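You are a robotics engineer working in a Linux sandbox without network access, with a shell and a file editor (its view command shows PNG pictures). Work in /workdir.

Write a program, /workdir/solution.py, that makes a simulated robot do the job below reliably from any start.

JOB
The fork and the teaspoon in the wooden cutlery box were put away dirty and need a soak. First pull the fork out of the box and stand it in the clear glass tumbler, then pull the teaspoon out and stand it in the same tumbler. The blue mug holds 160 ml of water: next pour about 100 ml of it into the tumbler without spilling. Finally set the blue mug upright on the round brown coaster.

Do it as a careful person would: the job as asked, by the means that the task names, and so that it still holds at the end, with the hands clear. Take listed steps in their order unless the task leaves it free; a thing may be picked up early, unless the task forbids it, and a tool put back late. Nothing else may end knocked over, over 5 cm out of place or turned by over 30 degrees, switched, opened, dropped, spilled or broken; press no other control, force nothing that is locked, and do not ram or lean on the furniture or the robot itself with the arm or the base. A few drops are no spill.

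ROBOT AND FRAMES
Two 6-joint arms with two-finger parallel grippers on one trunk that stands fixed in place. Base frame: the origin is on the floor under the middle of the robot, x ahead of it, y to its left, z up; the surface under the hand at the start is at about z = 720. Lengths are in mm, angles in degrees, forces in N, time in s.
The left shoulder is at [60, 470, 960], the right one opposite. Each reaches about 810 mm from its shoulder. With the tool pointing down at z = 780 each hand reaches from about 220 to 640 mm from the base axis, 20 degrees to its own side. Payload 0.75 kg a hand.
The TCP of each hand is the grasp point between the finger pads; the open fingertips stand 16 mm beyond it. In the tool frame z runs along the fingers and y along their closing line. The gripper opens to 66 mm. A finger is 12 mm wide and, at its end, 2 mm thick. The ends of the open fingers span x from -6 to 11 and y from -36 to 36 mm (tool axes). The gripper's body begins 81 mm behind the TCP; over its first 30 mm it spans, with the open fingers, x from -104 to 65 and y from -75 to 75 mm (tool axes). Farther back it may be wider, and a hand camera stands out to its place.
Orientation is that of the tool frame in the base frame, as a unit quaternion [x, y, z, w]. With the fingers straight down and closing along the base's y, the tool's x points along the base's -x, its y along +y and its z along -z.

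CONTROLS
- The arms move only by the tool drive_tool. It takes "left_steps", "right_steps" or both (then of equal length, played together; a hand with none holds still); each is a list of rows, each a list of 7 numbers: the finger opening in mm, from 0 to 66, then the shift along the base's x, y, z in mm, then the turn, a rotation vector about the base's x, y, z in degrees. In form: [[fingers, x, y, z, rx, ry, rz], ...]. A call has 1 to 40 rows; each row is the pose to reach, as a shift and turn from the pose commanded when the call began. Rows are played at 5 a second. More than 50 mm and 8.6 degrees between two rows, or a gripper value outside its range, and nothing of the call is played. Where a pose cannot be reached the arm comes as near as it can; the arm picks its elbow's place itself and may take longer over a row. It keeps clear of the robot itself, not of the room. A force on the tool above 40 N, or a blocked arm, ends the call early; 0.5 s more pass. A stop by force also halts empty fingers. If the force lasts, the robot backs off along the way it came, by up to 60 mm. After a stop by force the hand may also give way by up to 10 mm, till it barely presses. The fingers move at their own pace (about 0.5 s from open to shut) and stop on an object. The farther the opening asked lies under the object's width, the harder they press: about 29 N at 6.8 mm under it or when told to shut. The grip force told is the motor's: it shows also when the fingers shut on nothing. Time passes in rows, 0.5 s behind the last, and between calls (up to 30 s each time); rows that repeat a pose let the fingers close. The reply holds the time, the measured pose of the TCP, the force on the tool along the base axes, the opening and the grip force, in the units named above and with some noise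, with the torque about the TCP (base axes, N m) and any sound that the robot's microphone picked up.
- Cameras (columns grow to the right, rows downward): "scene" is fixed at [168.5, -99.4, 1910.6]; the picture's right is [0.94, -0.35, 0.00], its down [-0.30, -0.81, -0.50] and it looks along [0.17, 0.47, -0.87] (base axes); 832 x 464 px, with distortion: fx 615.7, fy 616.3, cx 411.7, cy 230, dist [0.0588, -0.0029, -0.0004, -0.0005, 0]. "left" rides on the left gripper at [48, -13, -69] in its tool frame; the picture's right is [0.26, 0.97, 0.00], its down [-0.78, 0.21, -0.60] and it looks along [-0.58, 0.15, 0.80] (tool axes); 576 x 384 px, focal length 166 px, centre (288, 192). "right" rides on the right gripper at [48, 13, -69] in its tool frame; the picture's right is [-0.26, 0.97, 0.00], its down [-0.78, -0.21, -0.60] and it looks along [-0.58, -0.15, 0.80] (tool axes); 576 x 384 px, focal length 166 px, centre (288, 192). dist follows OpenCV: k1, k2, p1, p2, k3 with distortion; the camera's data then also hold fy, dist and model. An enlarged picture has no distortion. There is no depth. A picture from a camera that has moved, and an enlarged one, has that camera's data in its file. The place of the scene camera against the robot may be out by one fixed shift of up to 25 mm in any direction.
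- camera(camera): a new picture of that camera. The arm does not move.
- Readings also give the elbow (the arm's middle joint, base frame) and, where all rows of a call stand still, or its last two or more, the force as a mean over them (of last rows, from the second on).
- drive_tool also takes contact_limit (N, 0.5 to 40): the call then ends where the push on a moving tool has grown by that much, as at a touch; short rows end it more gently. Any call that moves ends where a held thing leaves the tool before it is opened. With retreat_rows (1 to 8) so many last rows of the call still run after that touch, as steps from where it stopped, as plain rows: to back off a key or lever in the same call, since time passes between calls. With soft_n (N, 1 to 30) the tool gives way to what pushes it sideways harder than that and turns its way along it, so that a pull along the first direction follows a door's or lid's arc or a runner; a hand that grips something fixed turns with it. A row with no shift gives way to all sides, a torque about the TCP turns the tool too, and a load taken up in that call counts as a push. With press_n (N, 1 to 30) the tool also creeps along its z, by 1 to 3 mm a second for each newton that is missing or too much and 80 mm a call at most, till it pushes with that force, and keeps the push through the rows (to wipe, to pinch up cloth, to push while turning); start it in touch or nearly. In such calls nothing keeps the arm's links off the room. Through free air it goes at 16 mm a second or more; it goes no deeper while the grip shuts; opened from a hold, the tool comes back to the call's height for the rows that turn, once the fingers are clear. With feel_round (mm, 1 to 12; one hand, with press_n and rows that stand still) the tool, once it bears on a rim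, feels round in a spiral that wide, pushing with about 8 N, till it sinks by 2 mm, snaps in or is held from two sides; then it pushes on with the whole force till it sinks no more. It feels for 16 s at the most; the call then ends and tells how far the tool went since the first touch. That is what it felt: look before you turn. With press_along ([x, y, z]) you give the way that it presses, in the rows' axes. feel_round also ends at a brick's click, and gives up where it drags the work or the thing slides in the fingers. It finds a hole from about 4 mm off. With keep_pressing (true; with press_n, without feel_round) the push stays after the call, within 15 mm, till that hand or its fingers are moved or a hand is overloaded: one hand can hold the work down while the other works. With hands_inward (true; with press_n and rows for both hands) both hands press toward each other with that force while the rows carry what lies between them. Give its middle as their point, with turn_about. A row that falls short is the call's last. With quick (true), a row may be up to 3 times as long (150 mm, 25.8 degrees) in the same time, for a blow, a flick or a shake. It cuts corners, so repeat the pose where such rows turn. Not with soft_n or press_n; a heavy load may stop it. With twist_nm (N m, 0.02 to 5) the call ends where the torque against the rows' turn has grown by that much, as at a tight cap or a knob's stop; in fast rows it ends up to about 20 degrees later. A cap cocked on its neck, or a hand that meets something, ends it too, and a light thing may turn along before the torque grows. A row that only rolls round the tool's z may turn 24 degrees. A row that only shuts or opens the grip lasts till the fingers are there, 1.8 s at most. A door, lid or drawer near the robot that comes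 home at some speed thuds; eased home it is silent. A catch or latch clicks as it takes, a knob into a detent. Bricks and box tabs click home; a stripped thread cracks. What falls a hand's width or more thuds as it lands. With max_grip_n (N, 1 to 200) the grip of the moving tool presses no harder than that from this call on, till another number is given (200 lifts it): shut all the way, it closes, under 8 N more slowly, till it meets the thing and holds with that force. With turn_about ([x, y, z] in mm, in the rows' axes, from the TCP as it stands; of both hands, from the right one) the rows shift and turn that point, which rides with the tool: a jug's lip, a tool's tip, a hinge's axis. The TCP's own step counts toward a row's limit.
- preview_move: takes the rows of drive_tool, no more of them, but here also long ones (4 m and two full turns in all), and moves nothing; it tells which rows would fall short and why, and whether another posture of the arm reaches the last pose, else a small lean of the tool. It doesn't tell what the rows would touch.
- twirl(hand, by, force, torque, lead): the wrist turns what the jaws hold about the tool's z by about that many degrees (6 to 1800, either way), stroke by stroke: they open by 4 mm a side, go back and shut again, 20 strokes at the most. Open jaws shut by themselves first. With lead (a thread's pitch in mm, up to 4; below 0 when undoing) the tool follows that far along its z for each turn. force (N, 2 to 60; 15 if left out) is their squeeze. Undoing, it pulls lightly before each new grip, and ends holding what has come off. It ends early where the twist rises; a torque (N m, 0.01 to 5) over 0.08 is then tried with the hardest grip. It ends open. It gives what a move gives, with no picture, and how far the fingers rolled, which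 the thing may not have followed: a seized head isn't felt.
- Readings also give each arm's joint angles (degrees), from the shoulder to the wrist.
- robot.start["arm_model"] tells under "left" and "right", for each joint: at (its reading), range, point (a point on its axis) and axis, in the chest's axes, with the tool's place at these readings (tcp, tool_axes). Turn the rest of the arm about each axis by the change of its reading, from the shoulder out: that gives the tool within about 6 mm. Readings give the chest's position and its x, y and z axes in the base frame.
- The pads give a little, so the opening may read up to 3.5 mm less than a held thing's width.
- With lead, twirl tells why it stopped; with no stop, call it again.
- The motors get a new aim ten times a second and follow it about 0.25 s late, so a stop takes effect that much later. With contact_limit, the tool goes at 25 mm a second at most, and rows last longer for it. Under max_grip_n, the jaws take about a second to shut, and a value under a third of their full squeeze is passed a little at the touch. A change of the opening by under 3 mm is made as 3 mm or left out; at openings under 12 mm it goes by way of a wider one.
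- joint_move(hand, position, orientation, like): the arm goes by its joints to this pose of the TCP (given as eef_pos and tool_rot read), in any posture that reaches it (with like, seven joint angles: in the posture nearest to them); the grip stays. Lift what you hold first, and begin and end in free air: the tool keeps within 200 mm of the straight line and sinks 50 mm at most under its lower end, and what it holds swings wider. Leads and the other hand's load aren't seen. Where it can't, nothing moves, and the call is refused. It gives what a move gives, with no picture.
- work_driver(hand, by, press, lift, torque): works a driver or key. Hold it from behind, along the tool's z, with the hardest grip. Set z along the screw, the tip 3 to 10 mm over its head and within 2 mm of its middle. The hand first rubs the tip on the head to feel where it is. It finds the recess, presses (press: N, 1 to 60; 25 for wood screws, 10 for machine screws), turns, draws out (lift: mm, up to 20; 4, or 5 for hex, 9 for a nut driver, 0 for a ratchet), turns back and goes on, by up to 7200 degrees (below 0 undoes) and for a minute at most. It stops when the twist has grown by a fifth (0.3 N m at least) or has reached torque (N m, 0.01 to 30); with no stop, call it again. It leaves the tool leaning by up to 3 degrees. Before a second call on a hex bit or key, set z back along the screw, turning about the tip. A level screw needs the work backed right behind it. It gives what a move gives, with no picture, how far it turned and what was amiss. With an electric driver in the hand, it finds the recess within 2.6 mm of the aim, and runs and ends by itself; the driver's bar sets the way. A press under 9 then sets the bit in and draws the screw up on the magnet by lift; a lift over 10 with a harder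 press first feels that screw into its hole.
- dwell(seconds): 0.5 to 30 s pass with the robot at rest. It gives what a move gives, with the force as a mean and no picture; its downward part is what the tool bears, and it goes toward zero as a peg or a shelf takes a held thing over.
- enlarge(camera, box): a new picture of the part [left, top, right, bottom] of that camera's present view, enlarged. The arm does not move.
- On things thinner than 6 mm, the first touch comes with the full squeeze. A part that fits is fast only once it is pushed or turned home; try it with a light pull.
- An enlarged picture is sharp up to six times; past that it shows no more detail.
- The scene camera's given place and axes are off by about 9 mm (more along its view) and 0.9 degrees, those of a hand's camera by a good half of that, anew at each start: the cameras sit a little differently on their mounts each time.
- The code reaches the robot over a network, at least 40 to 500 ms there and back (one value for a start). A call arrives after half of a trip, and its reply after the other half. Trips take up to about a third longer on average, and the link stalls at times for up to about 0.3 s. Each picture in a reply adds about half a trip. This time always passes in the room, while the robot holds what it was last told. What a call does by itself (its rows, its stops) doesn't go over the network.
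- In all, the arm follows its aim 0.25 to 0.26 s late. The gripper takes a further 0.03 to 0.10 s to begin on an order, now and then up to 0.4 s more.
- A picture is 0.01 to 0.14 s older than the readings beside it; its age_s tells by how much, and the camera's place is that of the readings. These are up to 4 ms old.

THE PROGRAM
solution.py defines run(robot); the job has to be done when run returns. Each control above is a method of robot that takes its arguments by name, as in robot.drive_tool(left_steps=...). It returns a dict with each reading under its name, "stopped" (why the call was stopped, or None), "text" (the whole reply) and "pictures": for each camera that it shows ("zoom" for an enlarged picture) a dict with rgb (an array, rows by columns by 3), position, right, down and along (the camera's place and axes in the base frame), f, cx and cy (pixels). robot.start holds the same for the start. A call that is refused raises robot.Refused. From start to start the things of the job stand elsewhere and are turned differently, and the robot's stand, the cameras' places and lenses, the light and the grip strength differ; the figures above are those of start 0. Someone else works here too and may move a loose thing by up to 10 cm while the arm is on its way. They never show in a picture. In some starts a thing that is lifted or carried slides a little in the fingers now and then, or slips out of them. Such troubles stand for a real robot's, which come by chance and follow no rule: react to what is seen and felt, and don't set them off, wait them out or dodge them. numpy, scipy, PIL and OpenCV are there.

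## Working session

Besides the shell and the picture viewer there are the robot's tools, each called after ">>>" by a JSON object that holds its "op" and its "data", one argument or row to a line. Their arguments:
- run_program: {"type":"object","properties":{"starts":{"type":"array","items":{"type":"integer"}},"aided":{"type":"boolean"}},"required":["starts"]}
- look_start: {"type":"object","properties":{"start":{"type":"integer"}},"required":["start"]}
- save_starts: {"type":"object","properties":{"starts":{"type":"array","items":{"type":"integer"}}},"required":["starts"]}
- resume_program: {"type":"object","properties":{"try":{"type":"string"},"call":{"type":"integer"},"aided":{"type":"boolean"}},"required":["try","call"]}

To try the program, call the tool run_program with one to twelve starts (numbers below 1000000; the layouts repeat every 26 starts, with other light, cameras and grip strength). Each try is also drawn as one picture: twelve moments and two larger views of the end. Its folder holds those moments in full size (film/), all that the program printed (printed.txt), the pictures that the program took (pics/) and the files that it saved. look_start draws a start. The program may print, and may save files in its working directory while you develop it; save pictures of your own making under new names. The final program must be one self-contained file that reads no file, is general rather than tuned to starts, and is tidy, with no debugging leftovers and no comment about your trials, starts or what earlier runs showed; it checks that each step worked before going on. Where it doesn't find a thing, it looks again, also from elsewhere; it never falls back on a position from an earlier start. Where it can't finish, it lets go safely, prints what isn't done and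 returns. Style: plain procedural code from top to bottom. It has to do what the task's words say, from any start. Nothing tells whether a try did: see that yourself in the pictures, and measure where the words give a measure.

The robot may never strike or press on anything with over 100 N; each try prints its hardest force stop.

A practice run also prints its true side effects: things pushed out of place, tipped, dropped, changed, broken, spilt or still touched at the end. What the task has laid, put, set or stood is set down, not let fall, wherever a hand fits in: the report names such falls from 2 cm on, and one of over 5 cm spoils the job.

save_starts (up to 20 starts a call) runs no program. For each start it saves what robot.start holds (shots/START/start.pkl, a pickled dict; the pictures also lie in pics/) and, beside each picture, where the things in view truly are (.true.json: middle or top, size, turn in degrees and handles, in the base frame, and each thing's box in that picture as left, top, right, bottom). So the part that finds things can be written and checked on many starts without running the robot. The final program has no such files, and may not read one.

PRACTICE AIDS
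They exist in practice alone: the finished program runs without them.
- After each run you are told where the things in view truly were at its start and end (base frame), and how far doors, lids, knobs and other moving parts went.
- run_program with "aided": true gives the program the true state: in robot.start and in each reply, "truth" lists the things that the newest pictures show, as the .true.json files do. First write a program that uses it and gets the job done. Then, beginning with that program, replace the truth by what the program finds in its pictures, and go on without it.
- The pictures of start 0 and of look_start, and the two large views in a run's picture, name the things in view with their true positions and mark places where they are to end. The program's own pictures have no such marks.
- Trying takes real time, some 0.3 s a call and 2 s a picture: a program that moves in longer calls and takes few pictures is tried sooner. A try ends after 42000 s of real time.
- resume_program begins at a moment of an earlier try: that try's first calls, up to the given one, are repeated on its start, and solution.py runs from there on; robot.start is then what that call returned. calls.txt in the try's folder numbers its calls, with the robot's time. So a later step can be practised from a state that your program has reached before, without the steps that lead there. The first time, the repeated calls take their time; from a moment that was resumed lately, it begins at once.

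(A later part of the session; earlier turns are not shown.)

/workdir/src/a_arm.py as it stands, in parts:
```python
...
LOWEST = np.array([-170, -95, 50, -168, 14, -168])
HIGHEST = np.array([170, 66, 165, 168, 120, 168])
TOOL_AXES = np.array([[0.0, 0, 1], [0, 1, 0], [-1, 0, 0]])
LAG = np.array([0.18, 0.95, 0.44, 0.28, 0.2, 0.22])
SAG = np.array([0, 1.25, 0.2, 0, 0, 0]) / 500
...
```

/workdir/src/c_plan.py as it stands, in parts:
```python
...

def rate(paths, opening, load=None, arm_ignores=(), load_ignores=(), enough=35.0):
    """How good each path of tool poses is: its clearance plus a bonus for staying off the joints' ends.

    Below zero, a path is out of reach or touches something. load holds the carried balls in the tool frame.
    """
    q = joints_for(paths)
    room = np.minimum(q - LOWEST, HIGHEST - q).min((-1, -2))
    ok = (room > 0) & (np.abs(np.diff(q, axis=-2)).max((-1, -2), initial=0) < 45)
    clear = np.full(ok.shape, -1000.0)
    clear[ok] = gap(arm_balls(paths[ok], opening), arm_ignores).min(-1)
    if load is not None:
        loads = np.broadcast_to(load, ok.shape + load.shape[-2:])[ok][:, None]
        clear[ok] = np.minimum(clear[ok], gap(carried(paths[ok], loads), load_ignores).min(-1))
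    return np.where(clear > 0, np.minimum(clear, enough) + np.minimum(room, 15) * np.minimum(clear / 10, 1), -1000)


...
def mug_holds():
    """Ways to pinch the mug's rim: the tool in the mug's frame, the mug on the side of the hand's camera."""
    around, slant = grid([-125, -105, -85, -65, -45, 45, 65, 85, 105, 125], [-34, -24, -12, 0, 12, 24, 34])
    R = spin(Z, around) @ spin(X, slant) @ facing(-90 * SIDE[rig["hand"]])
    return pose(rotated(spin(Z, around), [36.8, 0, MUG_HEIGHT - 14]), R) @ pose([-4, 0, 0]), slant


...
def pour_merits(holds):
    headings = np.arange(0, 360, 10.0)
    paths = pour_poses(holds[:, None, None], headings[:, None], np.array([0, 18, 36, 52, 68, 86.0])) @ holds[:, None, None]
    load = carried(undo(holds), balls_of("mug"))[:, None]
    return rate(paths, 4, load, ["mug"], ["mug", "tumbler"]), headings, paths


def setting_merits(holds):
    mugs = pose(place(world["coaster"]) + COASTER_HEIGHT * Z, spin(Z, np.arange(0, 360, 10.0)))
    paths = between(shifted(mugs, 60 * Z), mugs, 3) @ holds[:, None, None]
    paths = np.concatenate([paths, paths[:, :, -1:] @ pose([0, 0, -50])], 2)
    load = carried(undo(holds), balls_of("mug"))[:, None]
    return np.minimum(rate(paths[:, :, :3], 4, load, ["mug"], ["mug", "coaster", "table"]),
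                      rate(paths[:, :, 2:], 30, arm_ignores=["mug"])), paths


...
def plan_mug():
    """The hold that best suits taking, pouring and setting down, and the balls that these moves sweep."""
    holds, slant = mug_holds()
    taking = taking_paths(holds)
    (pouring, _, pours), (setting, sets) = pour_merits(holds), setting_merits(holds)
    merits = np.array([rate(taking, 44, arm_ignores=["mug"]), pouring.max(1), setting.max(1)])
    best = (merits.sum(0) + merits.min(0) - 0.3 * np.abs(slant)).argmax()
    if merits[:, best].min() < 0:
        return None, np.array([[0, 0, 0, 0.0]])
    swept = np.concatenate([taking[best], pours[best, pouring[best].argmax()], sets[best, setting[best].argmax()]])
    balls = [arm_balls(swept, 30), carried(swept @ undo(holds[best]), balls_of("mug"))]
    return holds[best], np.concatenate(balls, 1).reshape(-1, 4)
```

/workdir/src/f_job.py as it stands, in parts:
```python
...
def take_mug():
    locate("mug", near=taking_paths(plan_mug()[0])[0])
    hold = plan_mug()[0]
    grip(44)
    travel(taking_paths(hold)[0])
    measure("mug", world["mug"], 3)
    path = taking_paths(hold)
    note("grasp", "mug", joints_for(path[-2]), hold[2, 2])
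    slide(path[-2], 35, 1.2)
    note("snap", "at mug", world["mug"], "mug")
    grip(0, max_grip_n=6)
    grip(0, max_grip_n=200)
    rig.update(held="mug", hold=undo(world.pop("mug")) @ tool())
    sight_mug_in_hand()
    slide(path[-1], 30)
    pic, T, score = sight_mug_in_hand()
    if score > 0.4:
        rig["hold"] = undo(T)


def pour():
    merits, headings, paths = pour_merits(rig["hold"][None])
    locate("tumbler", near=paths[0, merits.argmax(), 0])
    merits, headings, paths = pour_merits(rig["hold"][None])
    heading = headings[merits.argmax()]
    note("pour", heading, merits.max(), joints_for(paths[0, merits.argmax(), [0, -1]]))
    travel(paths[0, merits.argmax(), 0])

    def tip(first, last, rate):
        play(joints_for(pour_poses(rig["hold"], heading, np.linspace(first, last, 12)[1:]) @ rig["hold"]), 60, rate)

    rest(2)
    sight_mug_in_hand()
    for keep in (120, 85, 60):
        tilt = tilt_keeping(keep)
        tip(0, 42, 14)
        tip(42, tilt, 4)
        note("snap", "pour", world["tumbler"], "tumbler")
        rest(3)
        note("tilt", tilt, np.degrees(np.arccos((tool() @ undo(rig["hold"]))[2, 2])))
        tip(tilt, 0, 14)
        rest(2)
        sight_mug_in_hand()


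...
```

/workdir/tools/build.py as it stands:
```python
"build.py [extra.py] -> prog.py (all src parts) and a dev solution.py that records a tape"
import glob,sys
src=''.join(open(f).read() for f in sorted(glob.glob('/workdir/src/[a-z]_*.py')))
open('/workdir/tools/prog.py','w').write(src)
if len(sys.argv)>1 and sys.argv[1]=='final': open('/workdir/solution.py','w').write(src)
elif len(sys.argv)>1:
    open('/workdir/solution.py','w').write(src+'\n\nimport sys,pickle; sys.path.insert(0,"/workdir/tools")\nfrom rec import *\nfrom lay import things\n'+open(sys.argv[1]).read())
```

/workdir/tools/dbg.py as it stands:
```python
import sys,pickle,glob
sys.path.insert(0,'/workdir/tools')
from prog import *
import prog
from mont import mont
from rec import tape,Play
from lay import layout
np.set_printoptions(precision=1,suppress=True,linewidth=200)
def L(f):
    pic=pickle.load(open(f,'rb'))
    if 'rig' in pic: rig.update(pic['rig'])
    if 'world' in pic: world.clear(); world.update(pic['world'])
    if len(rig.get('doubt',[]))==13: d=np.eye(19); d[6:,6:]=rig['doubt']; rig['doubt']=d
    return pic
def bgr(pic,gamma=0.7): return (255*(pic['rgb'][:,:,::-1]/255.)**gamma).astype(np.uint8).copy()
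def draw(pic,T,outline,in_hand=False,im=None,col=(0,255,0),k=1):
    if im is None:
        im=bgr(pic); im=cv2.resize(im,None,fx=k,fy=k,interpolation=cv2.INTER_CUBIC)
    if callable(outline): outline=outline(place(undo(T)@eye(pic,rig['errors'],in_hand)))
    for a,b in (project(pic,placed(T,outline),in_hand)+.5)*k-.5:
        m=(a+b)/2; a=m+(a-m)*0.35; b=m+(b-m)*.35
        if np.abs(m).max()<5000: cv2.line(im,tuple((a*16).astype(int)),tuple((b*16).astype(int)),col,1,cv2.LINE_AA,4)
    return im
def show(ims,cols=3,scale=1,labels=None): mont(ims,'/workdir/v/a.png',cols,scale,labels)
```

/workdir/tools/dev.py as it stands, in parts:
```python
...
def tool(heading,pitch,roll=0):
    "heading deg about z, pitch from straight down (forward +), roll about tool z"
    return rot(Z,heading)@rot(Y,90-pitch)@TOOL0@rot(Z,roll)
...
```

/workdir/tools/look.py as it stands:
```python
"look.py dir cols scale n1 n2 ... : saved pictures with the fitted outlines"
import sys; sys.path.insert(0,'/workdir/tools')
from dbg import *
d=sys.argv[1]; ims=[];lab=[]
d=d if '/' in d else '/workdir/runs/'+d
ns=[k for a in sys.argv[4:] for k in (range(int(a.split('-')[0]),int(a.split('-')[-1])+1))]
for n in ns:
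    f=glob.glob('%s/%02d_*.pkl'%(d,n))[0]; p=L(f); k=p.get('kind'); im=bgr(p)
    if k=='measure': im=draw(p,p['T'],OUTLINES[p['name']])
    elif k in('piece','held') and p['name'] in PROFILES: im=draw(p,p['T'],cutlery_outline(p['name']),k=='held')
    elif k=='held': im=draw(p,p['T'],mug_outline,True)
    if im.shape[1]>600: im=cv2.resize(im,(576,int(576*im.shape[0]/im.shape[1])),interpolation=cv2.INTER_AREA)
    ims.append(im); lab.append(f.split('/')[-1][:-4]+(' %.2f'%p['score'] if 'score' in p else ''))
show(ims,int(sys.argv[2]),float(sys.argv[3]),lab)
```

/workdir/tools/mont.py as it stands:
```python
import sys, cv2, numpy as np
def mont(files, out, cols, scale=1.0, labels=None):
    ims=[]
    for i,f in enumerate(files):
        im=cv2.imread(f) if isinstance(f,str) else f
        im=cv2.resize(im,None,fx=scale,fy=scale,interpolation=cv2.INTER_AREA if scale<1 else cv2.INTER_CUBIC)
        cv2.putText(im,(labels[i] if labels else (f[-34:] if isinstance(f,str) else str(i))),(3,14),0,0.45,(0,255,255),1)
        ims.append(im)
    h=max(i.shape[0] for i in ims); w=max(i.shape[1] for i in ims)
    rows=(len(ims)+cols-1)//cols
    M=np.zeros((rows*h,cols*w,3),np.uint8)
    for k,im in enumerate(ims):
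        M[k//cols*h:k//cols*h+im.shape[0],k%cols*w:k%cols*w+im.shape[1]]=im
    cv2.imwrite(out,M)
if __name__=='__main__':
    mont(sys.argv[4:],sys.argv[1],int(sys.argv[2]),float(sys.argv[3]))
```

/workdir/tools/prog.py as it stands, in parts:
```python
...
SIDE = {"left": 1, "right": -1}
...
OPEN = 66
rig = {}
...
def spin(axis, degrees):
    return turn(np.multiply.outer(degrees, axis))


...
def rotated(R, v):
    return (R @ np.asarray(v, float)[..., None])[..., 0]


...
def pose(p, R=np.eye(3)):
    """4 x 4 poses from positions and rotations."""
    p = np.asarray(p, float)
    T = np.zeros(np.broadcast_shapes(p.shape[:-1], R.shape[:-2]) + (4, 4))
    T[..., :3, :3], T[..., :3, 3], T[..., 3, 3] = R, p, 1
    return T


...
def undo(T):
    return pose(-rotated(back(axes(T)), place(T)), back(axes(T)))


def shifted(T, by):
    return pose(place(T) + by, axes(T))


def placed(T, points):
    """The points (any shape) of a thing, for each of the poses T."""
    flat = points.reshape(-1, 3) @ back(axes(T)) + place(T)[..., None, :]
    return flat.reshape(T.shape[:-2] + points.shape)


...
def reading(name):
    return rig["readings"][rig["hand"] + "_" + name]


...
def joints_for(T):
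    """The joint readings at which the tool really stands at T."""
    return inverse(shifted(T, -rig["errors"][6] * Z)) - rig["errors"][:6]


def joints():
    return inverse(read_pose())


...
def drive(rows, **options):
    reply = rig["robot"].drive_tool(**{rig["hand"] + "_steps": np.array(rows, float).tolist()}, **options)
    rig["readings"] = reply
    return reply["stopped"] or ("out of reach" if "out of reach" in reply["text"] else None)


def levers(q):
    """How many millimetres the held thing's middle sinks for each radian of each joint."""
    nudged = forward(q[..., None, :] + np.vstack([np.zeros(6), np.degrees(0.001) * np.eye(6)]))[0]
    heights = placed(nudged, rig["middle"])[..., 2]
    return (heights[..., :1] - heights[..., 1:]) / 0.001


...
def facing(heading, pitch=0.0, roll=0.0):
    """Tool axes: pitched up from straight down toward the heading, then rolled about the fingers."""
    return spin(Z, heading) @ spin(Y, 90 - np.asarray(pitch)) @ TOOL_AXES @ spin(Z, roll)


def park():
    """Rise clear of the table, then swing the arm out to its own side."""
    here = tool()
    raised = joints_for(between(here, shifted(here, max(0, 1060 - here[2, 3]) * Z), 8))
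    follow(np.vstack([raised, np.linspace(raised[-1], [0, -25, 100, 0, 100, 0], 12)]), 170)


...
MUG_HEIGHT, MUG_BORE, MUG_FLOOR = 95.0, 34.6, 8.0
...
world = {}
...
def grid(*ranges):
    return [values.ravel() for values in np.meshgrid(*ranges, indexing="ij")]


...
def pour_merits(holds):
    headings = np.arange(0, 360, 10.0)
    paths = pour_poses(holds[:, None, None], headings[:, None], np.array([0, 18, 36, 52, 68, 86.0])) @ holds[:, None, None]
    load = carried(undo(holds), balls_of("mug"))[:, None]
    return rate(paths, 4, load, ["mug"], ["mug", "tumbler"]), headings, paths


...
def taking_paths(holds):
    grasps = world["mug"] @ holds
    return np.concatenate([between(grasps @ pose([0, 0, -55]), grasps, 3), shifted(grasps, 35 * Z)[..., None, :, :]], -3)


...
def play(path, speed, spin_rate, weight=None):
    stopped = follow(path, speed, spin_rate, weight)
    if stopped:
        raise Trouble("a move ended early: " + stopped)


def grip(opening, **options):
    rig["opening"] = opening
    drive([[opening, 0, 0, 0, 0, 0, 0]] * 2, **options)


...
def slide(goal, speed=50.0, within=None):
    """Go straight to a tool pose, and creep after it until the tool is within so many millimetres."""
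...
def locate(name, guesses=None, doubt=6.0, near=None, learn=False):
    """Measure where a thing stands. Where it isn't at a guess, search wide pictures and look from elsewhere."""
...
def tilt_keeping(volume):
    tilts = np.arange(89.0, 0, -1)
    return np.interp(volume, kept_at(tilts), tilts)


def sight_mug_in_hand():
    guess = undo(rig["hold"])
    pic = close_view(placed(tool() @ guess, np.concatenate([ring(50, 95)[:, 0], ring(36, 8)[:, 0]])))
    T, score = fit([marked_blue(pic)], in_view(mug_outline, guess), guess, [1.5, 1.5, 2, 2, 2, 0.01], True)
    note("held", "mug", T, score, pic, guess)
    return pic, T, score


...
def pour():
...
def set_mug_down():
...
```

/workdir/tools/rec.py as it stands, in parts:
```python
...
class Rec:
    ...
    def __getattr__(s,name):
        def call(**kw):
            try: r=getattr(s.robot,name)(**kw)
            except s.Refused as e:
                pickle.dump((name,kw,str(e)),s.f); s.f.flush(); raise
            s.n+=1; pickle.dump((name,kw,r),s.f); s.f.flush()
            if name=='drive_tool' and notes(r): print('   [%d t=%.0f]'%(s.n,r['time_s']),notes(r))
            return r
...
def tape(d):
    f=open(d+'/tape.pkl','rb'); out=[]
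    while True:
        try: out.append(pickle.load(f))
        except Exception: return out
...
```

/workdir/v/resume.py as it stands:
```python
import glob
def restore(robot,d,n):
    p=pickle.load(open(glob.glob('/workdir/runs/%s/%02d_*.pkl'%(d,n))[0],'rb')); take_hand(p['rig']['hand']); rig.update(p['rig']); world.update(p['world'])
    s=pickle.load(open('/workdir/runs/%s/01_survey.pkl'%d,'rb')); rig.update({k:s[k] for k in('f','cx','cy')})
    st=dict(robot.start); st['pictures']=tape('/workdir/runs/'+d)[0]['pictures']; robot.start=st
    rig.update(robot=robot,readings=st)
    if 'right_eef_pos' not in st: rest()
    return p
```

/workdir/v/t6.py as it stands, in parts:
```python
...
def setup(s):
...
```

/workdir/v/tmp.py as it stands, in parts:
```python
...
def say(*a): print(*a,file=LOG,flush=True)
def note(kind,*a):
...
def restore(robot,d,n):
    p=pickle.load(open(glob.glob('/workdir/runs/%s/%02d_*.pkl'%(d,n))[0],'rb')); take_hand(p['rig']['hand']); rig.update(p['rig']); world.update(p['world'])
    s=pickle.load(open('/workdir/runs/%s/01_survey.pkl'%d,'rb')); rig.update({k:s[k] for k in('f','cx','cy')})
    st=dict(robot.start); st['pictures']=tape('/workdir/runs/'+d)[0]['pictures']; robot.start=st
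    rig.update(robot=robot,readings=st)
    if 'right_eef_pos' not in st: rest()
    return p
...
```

View /workdir/start0/pics/000_scene.png

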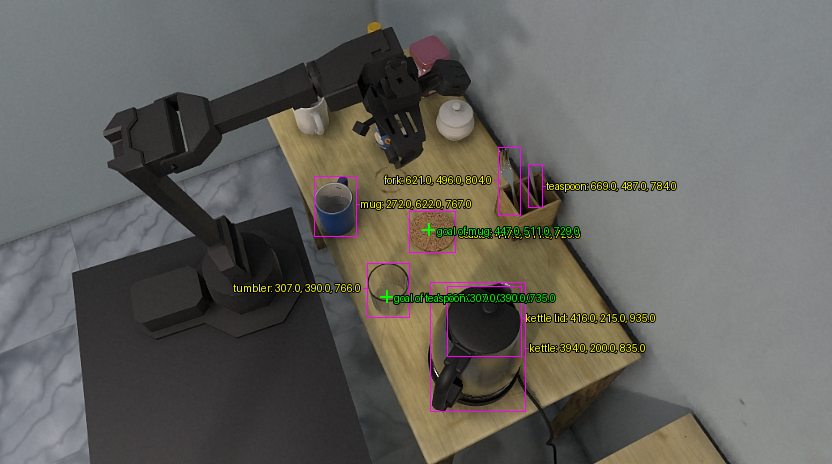

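```bash
cd /workdir && cat > v/exp6.py <<'EOF'
def _run(robot):
    global follow
    restore(robot,'019_start3',53)
    f0=follow
    def follow(path,*a,**k):
        q0=joints(); st=f0(path,*a,**k); say('   follow',st and 'STOP','err',path[-1]-joints(),'lever',levers(joints()).round(),'F',np.array(reading('force')),'q',joints().round(),'w',reading('grip_width'),reading('finger_force')); return st
    rig['opening']=0
    drive([[w,0,0,0,0,0,0] for w in (34,26,20,16,12,8,4,0,0)])
    say('grip',reading('grip_width'),reading('finger_force'),rig['readings']['time_s'])
    rig.update(held="mug", hold=undo(world.pop("mug")) @ tool())
    pic,T,sc=sight_mug_in_hand()
    rig['middle']=placed(undo(rig['hold']),42*Z)
    here=tool()
    play(joints()[None],10,4,1.0)
    slide(shifted(here,35*Z),20)
    pic,T,sc=sight_mug_in_hand(); rig['hold']=undo(T); rig['middle']=placed(T,42*Z)
    pour()
    set_mug_down()
    grip(OPEN); locate('mug'); locate('tumbler'); park()
EOF
cat v/dev.py v/resume.py v/exp6.py > v/tmp.py; python3 tools/build.py v/tmp.py
```

```text
(no output)
```

>>> {"op": "resume_program", "data": {
  "try": "019_start3",
  "call": 145
}}

```text
start 3: the program crashed; ended at 227 s after 5 calls; force stops 1, the hardest at 40 N; side effects: mug is still touched; picture: runs/022_start3/film.png
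truly, at the start (base frame, mm): fork middle [623.0, -145.0, 804.0], turned 89.0 degrees; tumbler middle [276.0, -129.0, 766.0], turned 14.0 degrees; teaspoon middle [670.0, -159.0, 784.0], turned -92.0 degrees; mug middle [352.0, 88.0, 767.0], turned -93.0 degrees; coaster middle [416.0, -98.0, 723.0], turned -16.0 degrees; kettle lid middle [390.0, -317.0, 935.0], turned to -0.0 degrees (shut 0.0, open 82.0); lid middle [481.0, 153.0, 873.0], turned -81.0 degrees; kettle middle [366.0, -329.0, 835.0], turned -151.0 degrees; coffee jar middle [481.0, 153.0, 801.0], turned -81.0 degrees; lid middle [513.0, 293.0, 930.0], turned -91.0 degrees; kettle switch middle [300.0, -366.0, 757.0], turned to -0.0 degrees (shut 0.0, open 14.0); kettle base middle [392.0, -314.0, 730.0], turned -91.0 degrees; mug middle [333.0, 268.0, 767.0], turned -91.0 degrees; water bottle middle [513.0, 293.0, 826.0], turned -91.0 degrees; sugar bowl lid middle [626.0, 111.0, 796.0], turned -71.0 degrees; sugar bowl middle [626.0, 111.0, 752.0], turned -71.0 degrees
truly, at the end (base frame, mm): tumbler middle [276.0, -129.0, 766.0], turned 14.0 degrees; teaspoon middle [282.0, -115.0, 788.0], turned -141.0 degrees; mug middle [350.0, 90.0, 770.0], turned -96.0 degrees; coaster middle [416.0, -98.0, 723.0], turned -16.0 degrees; coffee jar middle [481.0, 153.0, 801.0], turned -81.0 degrees; lid middle [481.0, 153.0, 873.0], turned -81.0 degrees; mug middle [333.0, 268.0, 767.0], turned -91.0 degrees; water bottle middle [513.0, 293.0, 826.0], turned -91.0 degrees; lid middle [513.0, 293.0, 930.0], turned -91.0 degrees; sugar bowl lid middle [626.0, 111.0, 796.0], turned -71.0 degrees; sugar bowl middle [626.0, 111.0, 752.0], turned -71.0 degrees; lid middle [638.0, 271.0, 827.0], turned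 -86.0 degrees; tea tin middle [638.0, 271.0, 776.0], turned -86.0 degrees; cutlery box middle [644.0, -166.0, 767.0], turned -91.0 degrees; kettle base middle [392.0, -314.0, 730.0], turned -91.0 degrees; kettle middle [366.0, -329.0, 835.0], turned -151.0 degrees
truly, parts that move: kettle lid turns from 0 (shut) to 82 (open) degrees: -0 at the start, -0 to -0 on the way, -0 at the end; kettle switch turns from 0 (shut) to 14 (open) degrees: -0 at the start, -0 to -0 on the way, -0 at the end
   [5 t=227] ['stops so far: 1, the hardest at 40 N', 'stopped in row 9 (right hand): the force on the tool passed its limit at 40 N (the readings are from after the stop); the commanded pose is now the measured one']
Traceback (most recent call last):
  File "solution.py", line 1187, in run
    try: _run(Rec(robot))
         ~~~~^^^^^^^^^^^^
  File "solution.py", line 1211, in _run
    slide(shifted(here,35*Z),20)
    ~~~~~^^^^^^^^^^^^^^^^^^^^^^^
  File "solution.py", line 880, in slide
    play(joints_for(between(tool(), goal, 9)[1:]), speed, pace()[1])
    ~~~~^^^^^^^^^^^^^^^^^^^^^^^^^^^^^^^^^^^^^^^^^^^^^^^^^^^^^^^^^^^^
  File "solution.py", line 843, in play
    raise Trouble("a move ended early: " + stopped)
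<run_path>.Trouble: a move ended early: stopped in row 9 (right hand): the force on the tool passed its limit at 40 N (the readings are from after the stop); the commanded pose is now the measured one
```

```bash
cd /workdir && cat runs/022_start3/log.txt; python3 - <<'EOF'
import sys; sys.path.insert(0,'tools')
from dbg import *
t=tape('runs/022_start3')
for n,k,r in t[1:]:
    if n=='drive_tool':
        print(np.array(k['right_steps']).round(1)); print(r['text'][:900] if r['stopped'] else '', r['right_eef_pos'], r['right_force'], r['right_ft_torque'], r['right_joint angles'])
EOF
```

```text
grip 6.2 6.5 220.8
  1 c3 t221 held mug 0.81 [-31.6  34.8  77.3] moved [-0.6  0.7  1. ] [-0.4  0.5  0. ] 
   follow None err [ 0.   0.2  0.9 -0.2  0.8 -0.1] lever [  0. 662. 383. -38.  86.  16.] F [-10.6 -17.8  -6.3] q [ 60.  55.  53.  21.  55. 115.] w 7.0 8.9
   follow STOP err [ 0.  -2.6 -0.7 -0.7  2.9  0.9] lever [  0. 655. 375. -38.  79.  15.] F [ 8.  13.7  0.9] q [ 60.  55.  53.  21.  56. 116.] w 6.2 7.0
cpu 0
[[34.  0.  0.  0.  0.  0.  0.]
 [26.  0.  0.  0.  0.  0.  0.]
 [20.  0.  0.  0.  0.  0.  0.]
 [16.  0.  0.  0.  0.  0.  0.]
 [12.  0.  0.  0.  0.  0.  0.]
 [ 8.  0.  0.  0.  0.  0.  0.]
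 [ 4.  0.  0.  0.  0.  0.  0.]
 [ 0.  0.  0.  0.  0.  0.  0.]
 [ 0.  0.  0.  0.  0.  0.  0.]]
 [316.3, 100.3, 805.5] [4.7, 11.2, 0.8] [-0.3, 0.14, 0.0] [60.3, 55.0, 0.0, 53.8, 21.3, 55.3, 115.1]
[[ 0.   0.2  0.4  1.   0.1 -0.1 -0. ]
 [ 0.   0.7  1.3  2.9  0.4 -0.2 -0. ]
 [ 0.   1.3  2.6  5.8  0.8 -0.4 -0.1]
 [ 0.   2.2  4.3  9.7  1.4 -0.6 -0.2]
 [ 0.   3.   6.  13.7  1.9 -0.8 -0.2]
 [ 0.   3.8  7.7 17.6  2.4 -1.1 -0.3]
 [ 0.   4.5  8.9 20.6  2.8 -1.3 -0.3]
 [ 0.   4.9  9.7 22.6  3.1 -1.4 -0.4]
 [ 0.   5.1 10.1 23.6  3.2 -1.5 -0.4]
 [ 0.   5.1 10.1 23.6  3.2 -1.5 -0.4]]
 [320.5, 106.5, 813.7] [-10.6, -17.8, -6.3] [0.29, -0.25, -0.13] [60.3, 54.9, 0.0, 52.7, 21.4, 54.6, 115.2]
[[ 0.   0.9  1.1 10.2  0.6 -0.4 -0.3]
 [ 0.   0.8  1.5 14.5  0.8 -0.4 -0.2]
 [ 0.   0.6  2.2 19.7  0.9 -0.5 -0.1]
 [ 0.  -0.3  2.  24.7  0.8 -0.5 -0. ]
 [ 0.  -1.6  1.1 28.4  0.6 -0.3  0.1]
 [ 0.  -2.9  0.2 32.   0.4 -0.2  0.2]
 [ 0.  -4.2 -0.7 35.7  0.1 -0.1  0.3]
 [ 0.  -5.2 -1.4 38.5 -0.   0.   0.4]
 [ 0.  -5.9 -1.8 40.3 -0.2  0.1  0.4]
 [ 0.  -6.2 -2.1 41.2 -0.2  0.1  0.5]
 [ 0.  -6.2 -2.1 41.2 -0.2  0.1  0.5]]
time_s: 226.8
left_eef_pos: [293.4, 467.6, 1131.5]
left_tool_rot: [0.003, 0.999, 0.0, 0.041]
left_force: [0.3, -1.4, -0.3]
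left_ft_torque: [0.09, 0.06, 0.07]
left_grip_width: 65.9
left_finger_force: 0.1
left_joint angles: [0.6, -25.1, 0.0, 100.9, 0.0, 99.6, 0.3]
left_elbow: [-13.9, 471.1, 1256.8]
right_eef_pos: [317.1, 101.4, 811.9]
right_tool_rot: [0.526, 0.823, 0.141, -0.16]
right_force: [8.0, 13.7, 0.9]
right_ft_torque: [-0.39, 0.4, 0.11]
right_grip_width: 6.2
right_finger_force: 7.0
right_joint angles: [60.3, 54.9, 0.0, 52.5, 20.9, 56.6, 116.3]
right_elbow: [198.1, -227.1, 1084.1]
right joints allow a turn about the tool's z of: [60.0, -290.0]
chest position: [0.0, -0.1, 960.0]
chest axes: [[1.0, 0.0, 0.0], [0.0, 1.0, 0.0], [0.0, 0.0, 1.0]]
stops so far: 1, the hardest at 40 N
stopped in row 9 (right hand): the force on the tool passed its limit at 40 N (the readings are from after t [317.1, 101.4, 811.9] [8.0, 13.7, 0.9] [-0.39, 0.4, 0.11] [60.3, 54.9, 0.0, 52.5, 20.9, 56.6, 116.3]
```

```bash
cd /workdir && python3 - <<'EOF'
import sys; sys.path.insert(0,'tools')
from dbg import *
import os
t=tape('runs/019_start3')
for i,(n,k,r) in enumerate(t[1:],1):
    if n=='drive_tool' and 'right_steps' in k and k['right_steps'][-1][0]<10: print(i,k['right_steps'][-1][0],{a:b for a,b in k.items() if a!='right_steps'},r['right_grip_width'],r['right_finger_force'])
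EOF
grep -n -i "finger_force\|grip" runs/01[0-5]*/printed.txt | head -30; ls runs/014_start3 runs/015_start5; sed -n 140,150p runs/019_start3/calls.txt | cut -c1-200
```

```text
62 0.0 {} 2.7 32.8
66 0.0 {} 2.7 32.7
69 0.0 {} 2.7 32.6
72 0.0 {} 2.7 32.8
78 0.0 {} 2.7 32.7
79 0.0 {} 2.7 33.3
104 0.0 {} 0.0 30.6
108 0.0 {} 0.0 29.6
111 0.0 {} 0.0 30.0
114 0.0 {} 0.0 29.6
120 0.0 {} 0.0 30.0
121 0.0 {} 0.0 29.6
122 0.0 {} 0.0 30.1
148 0.0 {'max_grip_n': 6} 6.2 6.3
149 0.0 {'max_grip_n': 200} 6.2 5.6
152 0.0 {} 6.5 6.1
155 0.0 {} 5.9 4.7
runs/014_start3:
calls.txt
film
film.png
log.pkl
pics
printed.txt
solution.py
tape.pkl

runs/015_start5:
01_park.pkl
02_radial.pkl
03_radial.pkl
04_radial.pkl
05_tangent.pkl
06_tangent.pkl
07_tangent.pkl
08_box.pkl
09_box.pkl
10_box.pkl
11_box.pkl
12_coasterwide.pkl
13_coaster.pkl
14_coaster.pkl
15_coaster.pkl
16_tumblerwide.pkl
17_tumbler.pkl
18_tumbler.pkl
19_tumbler.pkl
20_mugwide.pkl
21_mug.pkl
22_mug.pkl
23_mug.pkl
calls.txt
film
film.png
pics
printed.txt
solution.py
tape.pkl
truth.pkl
140 205.3 s enlarge
141 208.6 s drive_tool
142 209.6 s drive_tool
143 210.5 s drive_tool
144 211.7 s drive_tool
145 212.7 s dwell
146 212.8 s camera
147 212.9 s enlarge
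148 216.3 s drive_tool
149 217.2 s drive_tool
150 218.3 s dwell
```

```bash
cd /workdir
cat > v/t14.py <<'EOF'
import sys; sys.path.insert(0,'v'); sys.path.insert(0,'tools')
from t6 import *
for s in (1,3,5,24,14,17,21):
    setup(s); out='%2d'%s
    for sl in (0,12,24,34,45):
        around,slant=grid(np.r_[-140:-39:10,40:141:10],[-sl,sl])
        R = spin(Z, around) @ spin(X, slant) @ facing(-90 * SIDE[rig["hand"]])
        H=pose(rotated(spin(Z, around), [36.8, 0, MUG_HEIGHT - 14]), R) @ pose([-4, 0, 0])
        q=joints_for(taking_paths(H)); q3=q[:,2:,2].min(1); pm=pour_merits(H)[0].max(1); i=(q3-100*(pm<0)).argmax()
        out+=' | sl%d ar%4d q3 %3.0f (in %3.0f) pour%3.0f'%(slant[i],around[i],q3[i],q[i,0,2],pm[i])
    print(out)
EOF
python3 v/t14.py
python3 - <<'EOF'
import sys; sys.path.insert(0,'/workdir/tools')
from dbg import *
import os
rows=[]
for d in sorted(glob.glob('/workdir/runs/01[1-9]*')):
    if not os.path.exists(d+'/tape.pkl'): continue
    for c in tape(d)[1:]:
        n,k,r=c
        if n!='drive_tool' or isinstance(r,str): continue
        for h in('left','right'):
            if h+'_steps' in k: rows.append((r[h+'_joint angles'][3],np.linalg.norm(r[h+'_force']),r[h+'_joint angles'][1],r[h+'_force'][2]))
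rows=np.array(rows)
for a in range(30,170,10):
    m=(rows[:,0]>=a)&(rows[:,0]<a+10)
    if m.any(): print(a,m.sum(),np.percentile(rows[m,1],[50,90,100]))
EOF
```

```text
 1 | sl0 ar-140 q3  12 (in  12) pour 39 | sl12 ar  90 q3  31 (in  37) pour 37 | sl-24 ar -40 q3  57 (in  66) pour 42 | sl-34 ar -40 q3  70 (in  81) pour 43 | sl-45 ar -40 q3  81 (in  93) pour 42
 3 | sl0 ar-140 q3  12 (in  12) pour 37 | sl-12 ar -70 q3  35 (in  40) pour 39 | sl-24 ar -90 q3  57 (in  66) pour 44 | sl-34 ar-100 q3  70 (in  80) pour 38 | sl-45 ar-100 q3  80 (in  92) pour 29
 5 | sl0 ar-140 q3  12 (in  12) pour 42 | sl12 ar 100 q3  36 (in  41) pour 42 | sl24 ar 120 q3  58 (in  66) pour 43 | sl34 ar 130 q3  70 (in  80) pour 45 | sl45 ar 130 q3  81 (in  93) pour 47
24 | sl0 ar-140 q3  12 (in  12) pour 42 | sl-12 ar -70 q3  42 (in  46) pour 42 | sl-24 ar -90 q3  62 (in  69) pour 43 | sl-34 ar-100 q3  73 (in  83) pour 45 | sl-45 ar-100 q3  84 (in  95) pour 48
14 | sl0 ar -40 q3  50 (in  48) pour 42 | sl-12 ar -50 q3  64 (in  67) pour 42 | sl-24 ar -60 q3  77 (in  83) pour 42 | sl-34 ar -70 q3  87 (in  96) pour 45 | sl-45 ar -70 q3  96 (in 106) pour 48
17 | sl0 ar  60 q3  65 (in  64) pour 23 | sl12 ar 110 q3  72 (in  74) pour 15 | sl24 ar 130 q3  83 (in  89) pour  5 | sl34 ar 140 q3  92 (in 100) pour  3 | sl-45 ar -40 q3  97 (in 107) pour 34
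21 | sl0 ar 130 q3  73 (in  72) pour 21 | sl-12 ar  90 q3  81 (in  82) pour 26 | sl-24 ar  70 q3  92 (in  97) pour 29 | sl-34 ar  60 q3 100 (in 108) pour 26 | sl-45 ar  60 q3 108 (in 117) pour 26
30 8 [29.5 37.3 38. ]
50 49 [25.  29.6 31.3]
60 38 [24.  26.7 30.2]
70 45 [19.6 24.4 27.5]
80 48 [16.8 21.1 24.9]
90 81 [15.  18.  20.8]
100 53 [13.9 16.6 19.5]
110 2 [10.8 14.8 15.9]
120 4 [12.8 13.1 13.1]
130 2 [10.8 13.9 14.6]
140 4 [10.5 13.4 14.4]
150 3 [11.  12.  12.3]
160 1 [9.3 9.3 9.3]
```

```bash
cd /workdir && python3 - <<'EOF'
import re
p='src/c_plan.py'; s=open(p).read()
s=s.replace('''def rate(paths, opening, load=None, arm_ignores=(), load_ignores=(), enough=35.0):
    """How good each path of tool poses is: its clearance plus a bonus for staying off the joints' ends.

    Below zero, a path is out of reach or touches something. load holds the carried balls in the tool frame.
    """
    q = joints_for(paths)
    room = np.minimum(q - LOWEST, HIGHEST - q).min((-1, -2))''','''def rate(paths, opening, load=None, arm_ignores=(), load_ignores=(), enough=35.0, laden=False):
    """How good each path of tool poses is: its clearance plus a bonus for staying off the joints' ends.

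    Below zero, a path is out of reach or touches something. load holds the carried balls in the tool frame.
    """
    q = joints_for(paths)
    room = np.minimum(q - LOWEST - laden * LADEN, HIGHEST - q).min((-1, -2))''')
s=s.replace('grid([-125, -105, -85, -65, -45, 45, 65, 85, 105, 125], [-34, -24, -12, 0, 12, 24, 34])','grid(np.r_[-140:-39:20, 40:141:20], [-38, -26, -13, 0, 13, 26, 38])')
s=s.replace('return rate(paths, 4, load, ["mug"], ["mug", "tumbler"]), headings, paths','return rate(paths, 4, load, ["mug"], ["mug", "tumbler"], laden=True), headings, paths')
s=s.replace('["mug", "coaster", "table"]),','["mug", "coaster", "table"], laden=True),')
s=s.replace('rate(taking, 44, arm_ignores=["mug"])','rate(taking, 44, arm_ignores=["mug"], laden=True)')
open(p,'w').write(s)
p='src/a_arm.py'; s=open(p).read()
s=s.replace('''HIGHEST = np.array([170, 66, 165, 168, 120, 168])
''','''HIGHEST = np.array([170, 66, 165, 168, 120, 168])
LADEN = np.array([0, 0, 13, 0, 0, 0])
''')
open(p,'w').write(s)
p='src/f_job.py'; s=open(p).read()
a=s.index('    grip(0, max_grip_n=6)'); b=s.index('def pour():')
s=s[:a]+'''    rig["opening"] = 0
    drive([[opening, 0, 0, 0, 0, 0, 0] for opening in (34, 26, 20, 15, 0, 0)])
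    note("grip", reading("grip_width"), reading("finger_force"))
    rig.update(held="mug", hold=undo(world.pop("mug")) @ tool())
    sight_mug_in_hand()
    rig["middle"] = placed(undo(rig["hold"]), 42 * Z)
    play(joints()[None], 10, 4, 1.0)
    slide(path[-1], 25)
    pic, T, score = sight_mug_in_hand()
    if score > 0.4:
        rig["hold"] = undo(T)


'''+s[b:]
open(p,'w').write(s)
EOF
cat > v/exp6.py <<'EOF'
def _run(robot):
    global follow
    restore(robot,'019_start3',49)
    f0=follow
    def follow(path,*a,**k):
        q0=joints(); st=f0(path,*a,**k); say('   follow',st and 'STOP','err',path[-1]-joints(),'lever',levers(joints()).round(),'F',np.array(reading('force')),'q',joints().round(),'w',reading('grip_width'),reading('finger_force')); return st
    take_mug()
    pour()
    set_mug_down()
    grip(OPEN); locate('mug'); locate('tumbler'); park()
EOF
cat v/dev.py v/resume.py v/exp6.py > v/tmp.py; python3 tools/build.py v/tmp.py; python3 v/t6.py | sed 's/|.*| mug/ mug/'
```

```text
 0  mug g 50 sl 13 pour 33 hd 240 set 50 [-57.  24. 144.  75.  89. -79.] 4.4s
 1  mug g 30 sl 38 pour 25 hd 170 set 50 [ 77.  44.  93. -61. 110.  51.] 2.1s
 2  mug g 50 sl 26 pour 29 hd 160 set 50 [ 69.  30. 128. -65.  96.  68.] 4.2s
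 3  mug g 43 sl 38 pour  1 hd 260 set 22 [  74.   26.  141. -147.   76.   80.] 3.1s
 4  mug g 50 sl 13 pour 36 hd 150 set 50 [ 77.  34. 116. -62. 101.  63.] 4.2s
 5  mug g 36 sl 38 pour 34 hd 120 set 43 [ 80.  40. 103. -79.  94.  56.] 2.2s
 6  mug g 50 sl 13 pour 28 hd 160 set 47 [ 68.  34. 115. -78.  92.  59.] 3.1s
 7  mug g 50 sl 13 pour 39 hd 140 set 50 [ 74.  29. 129. -78.  91.  69.] 3.5s
 8  mug g 50 sl 26 pour 15 hd 330 set 50 [ 18.  50.  80.  77.  99. 136.] 1.3s
 9  mug g 50 sl  0 pour 24 hd 120 set 50 [ 76.  40. 101. -49. 113.  62.] 3.2s
10  mug g 44 sl 13 pour 39 hd 160 set 50 [ 72.  37. 108. -75.  95.  55.] 2.7s
11  mug g 50 sl 13 pour 19 hd 110 set 50 [ 70.  40. 101. -32. 120.  70.] 4.1s
12  mug g 49 sl 13 pour 23 hd 150 set 32 [ 70.  28. 130. -92.  85.  69.] 2.8s
14  mug g 49 sl 26 pour 43 hd 140 set 50 [ 75.  35. 113. -89.  86.  60.] 2.5s
15  mug g 46 sl  0 pour 32 hd 130 set 50 [ 75.  36. 110. -58. 105.  62.] 3.1s
16  mug g 42 sl 13 pour 39 hd 160 set 50 [ 81.  44.  92. -70. 103.  49.] 2.3s
17  mug g 50 sl 26 pour 23 hd 150 set 50 [ 77.  38. 107. -51. 110.  61.] 2.6s
18  mug g 50 sl 13 pour 18 hd 130 set 50 [ 77.  39. 104. -45. 114.  64.] 3.8s
19  mug g 50 sl 38 pour 27 hd 180 set 50 [ 76.  36. 113. -67. 100.  59.] 3.5s
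20  mug g 50 sl 38 pour 25 hd 230 set 50 [  50.   27.  136. -140.   74.   77.] 1.8s
21  mug g 43 sl 13 pour 23 hd 140 set 50 [ 79.  43.  96. -54. 113.  57.] 2.4s
22  mug g 49 sl 26 pour 29 hd 220 set 50 [  69.   26.  140. -123.   78.   76.] 2.2s
24  mug g 33 sl 38 pour  3 hd 340 set 24 [ 28.  38. 108.  85.  89. 122.] 0.8s
25  mug g 44 sl  0 pour 16 hd 130 set 27 [ 59.  54.  72. -75. 103.  38.] 1.2s
```

>>> {"op": "resume_program", "data": {
  "try": "019_start3",
  "call": 133
}}

```text
start 3: the program crashed; ended at 193 s after 0 calls; force stops 0; side effects: none; picture: runs/023_start3/film.png
truly, at the start (base frame, mm): fork middle [623.0, -145.0, 804.0], turned 89.0 degrees; tumbler middle [276.0, -129.0, 766.0], turned 14.0 degrees; teaspoon middle [670.0, -159.0, 784.0], turned -92.0 degrees; mug middle [352.0, 88.0, 767.0], turned -93.0 degrees; coaster middle [416.0, -98.0, 723.0], turned -16.0 degrees; kettle lid middle [390.0, -317.0, 935.0], turned to -0.0 degrees (shut 0.0, open 82.0); lid middle [481.0, 153.0, 873.0], turned -81.0 degrees; kettle middle [366.0, -329.0, 835.0], turned -151.0 degrees; coffee jar middle [481.0, 153.0, 801.0], turned -81.0 degrees; lid middle [513.0, 293.0, 930.0], turned -91.0 degrees; kettle switch middle [300.0, -366.0, 757.0], turned to -0.0 degrees (shut 0.0, open 14.0); kettle base middle [392.0, -314.0, 730.0], turned -91.0 degrees; mug middle [333.0, 268.0, 767.0], turned -91.0 degrees; water bottle middle [513.0, 293.0, 826.0], turned -91.0 degrees; sugar bowl lid middle [626.0, 111.0, 796.0], turned -71.0 degrees; sugar bowl middle [626.0, 111.0, 752.0], turned -71.0 degrees
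truly, at the end (base frame, mm): fork middle [262.0, -155.0, 809.0], turned -129.0 degrees; tumbler middle [276.0, -129.0, 766.0], turned 14.0 degrees; teaspoon middle [282.0, -115.0, 788.0], turned -141.0 degrees; mug middle [352.0, 88.0, 767.0], turned -93.0 degrees; coaster middle [416.0, -98.0, 723.0], turned -16.0 degrees; kettle lid middle [390.0, -317.0, 935.0], turned to -0.0 degrees (shut 0.0, open 82.0); kettle middle [366.0, -329.0, 835.0], turned -151.0 degrees; lid middle [481.0, 153.0, 873.0], turned -81.0 degrees; coffee jar middle [481.0, 153.0, 801.0], turned -81.0 degrees; kettle base middle [392.0, -314.0, 730.0], turned -91.0 degrees; kettle switch middle [300.0, -366.0, 757.0], turned to -0.0 degrees (shut 0.0, open 14.0); lid middle [513.0, 293.0, 930.0], turned -91.0 degrees; mug middle [333.0, 268.0, 767.0], turned -91.0 degrees; sugar bowl lid middle [626.0, 111.0, 796.0], turned -71.0 degrees; cutlery box middle [644.0, -166.0, 767.0], turned -91.0 degrees; sugar bowl middle [626.0, 111.0, 752.0], turned -71.0 degrees
truly, parts that move: kettle lid turns from 0 (shut) to 82 (open) degrees: -0 at the start, -0 to -0 on the way, -0 at the end; kettle switch turns from 0 (shut) to 14 (open) degrees: -0 at the start, -0 to -0 on the way, -0 at the end
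Traceback (most recent call last):
  File "solution.py", line 1191, in run
    try: _run(Rec(robot))
         ~~~~^^^^^^^^^^^^
  File "solution.py", line 1207, in _run
    take_mug()
    ~~~~~~~~^^
  File "solution.py", line 1078, in take_mug
    locate("mug", near=taking_paths(plan_mug()[0])[0])
                       ~~~~~~~~~~~~^^^^^^^^^^^^^^^
  File "solution.py", line 678, in taking_paths
    grasps = world["mug"] @ holds
             ~~~~~~~~~~~~~^~~~~~~
ValueError: matmul: Input operand 1 does not have enough dimensions (has 0, gufunc core with signature (n?,k),(k,m?)->(n?,m?) requires 1)
```

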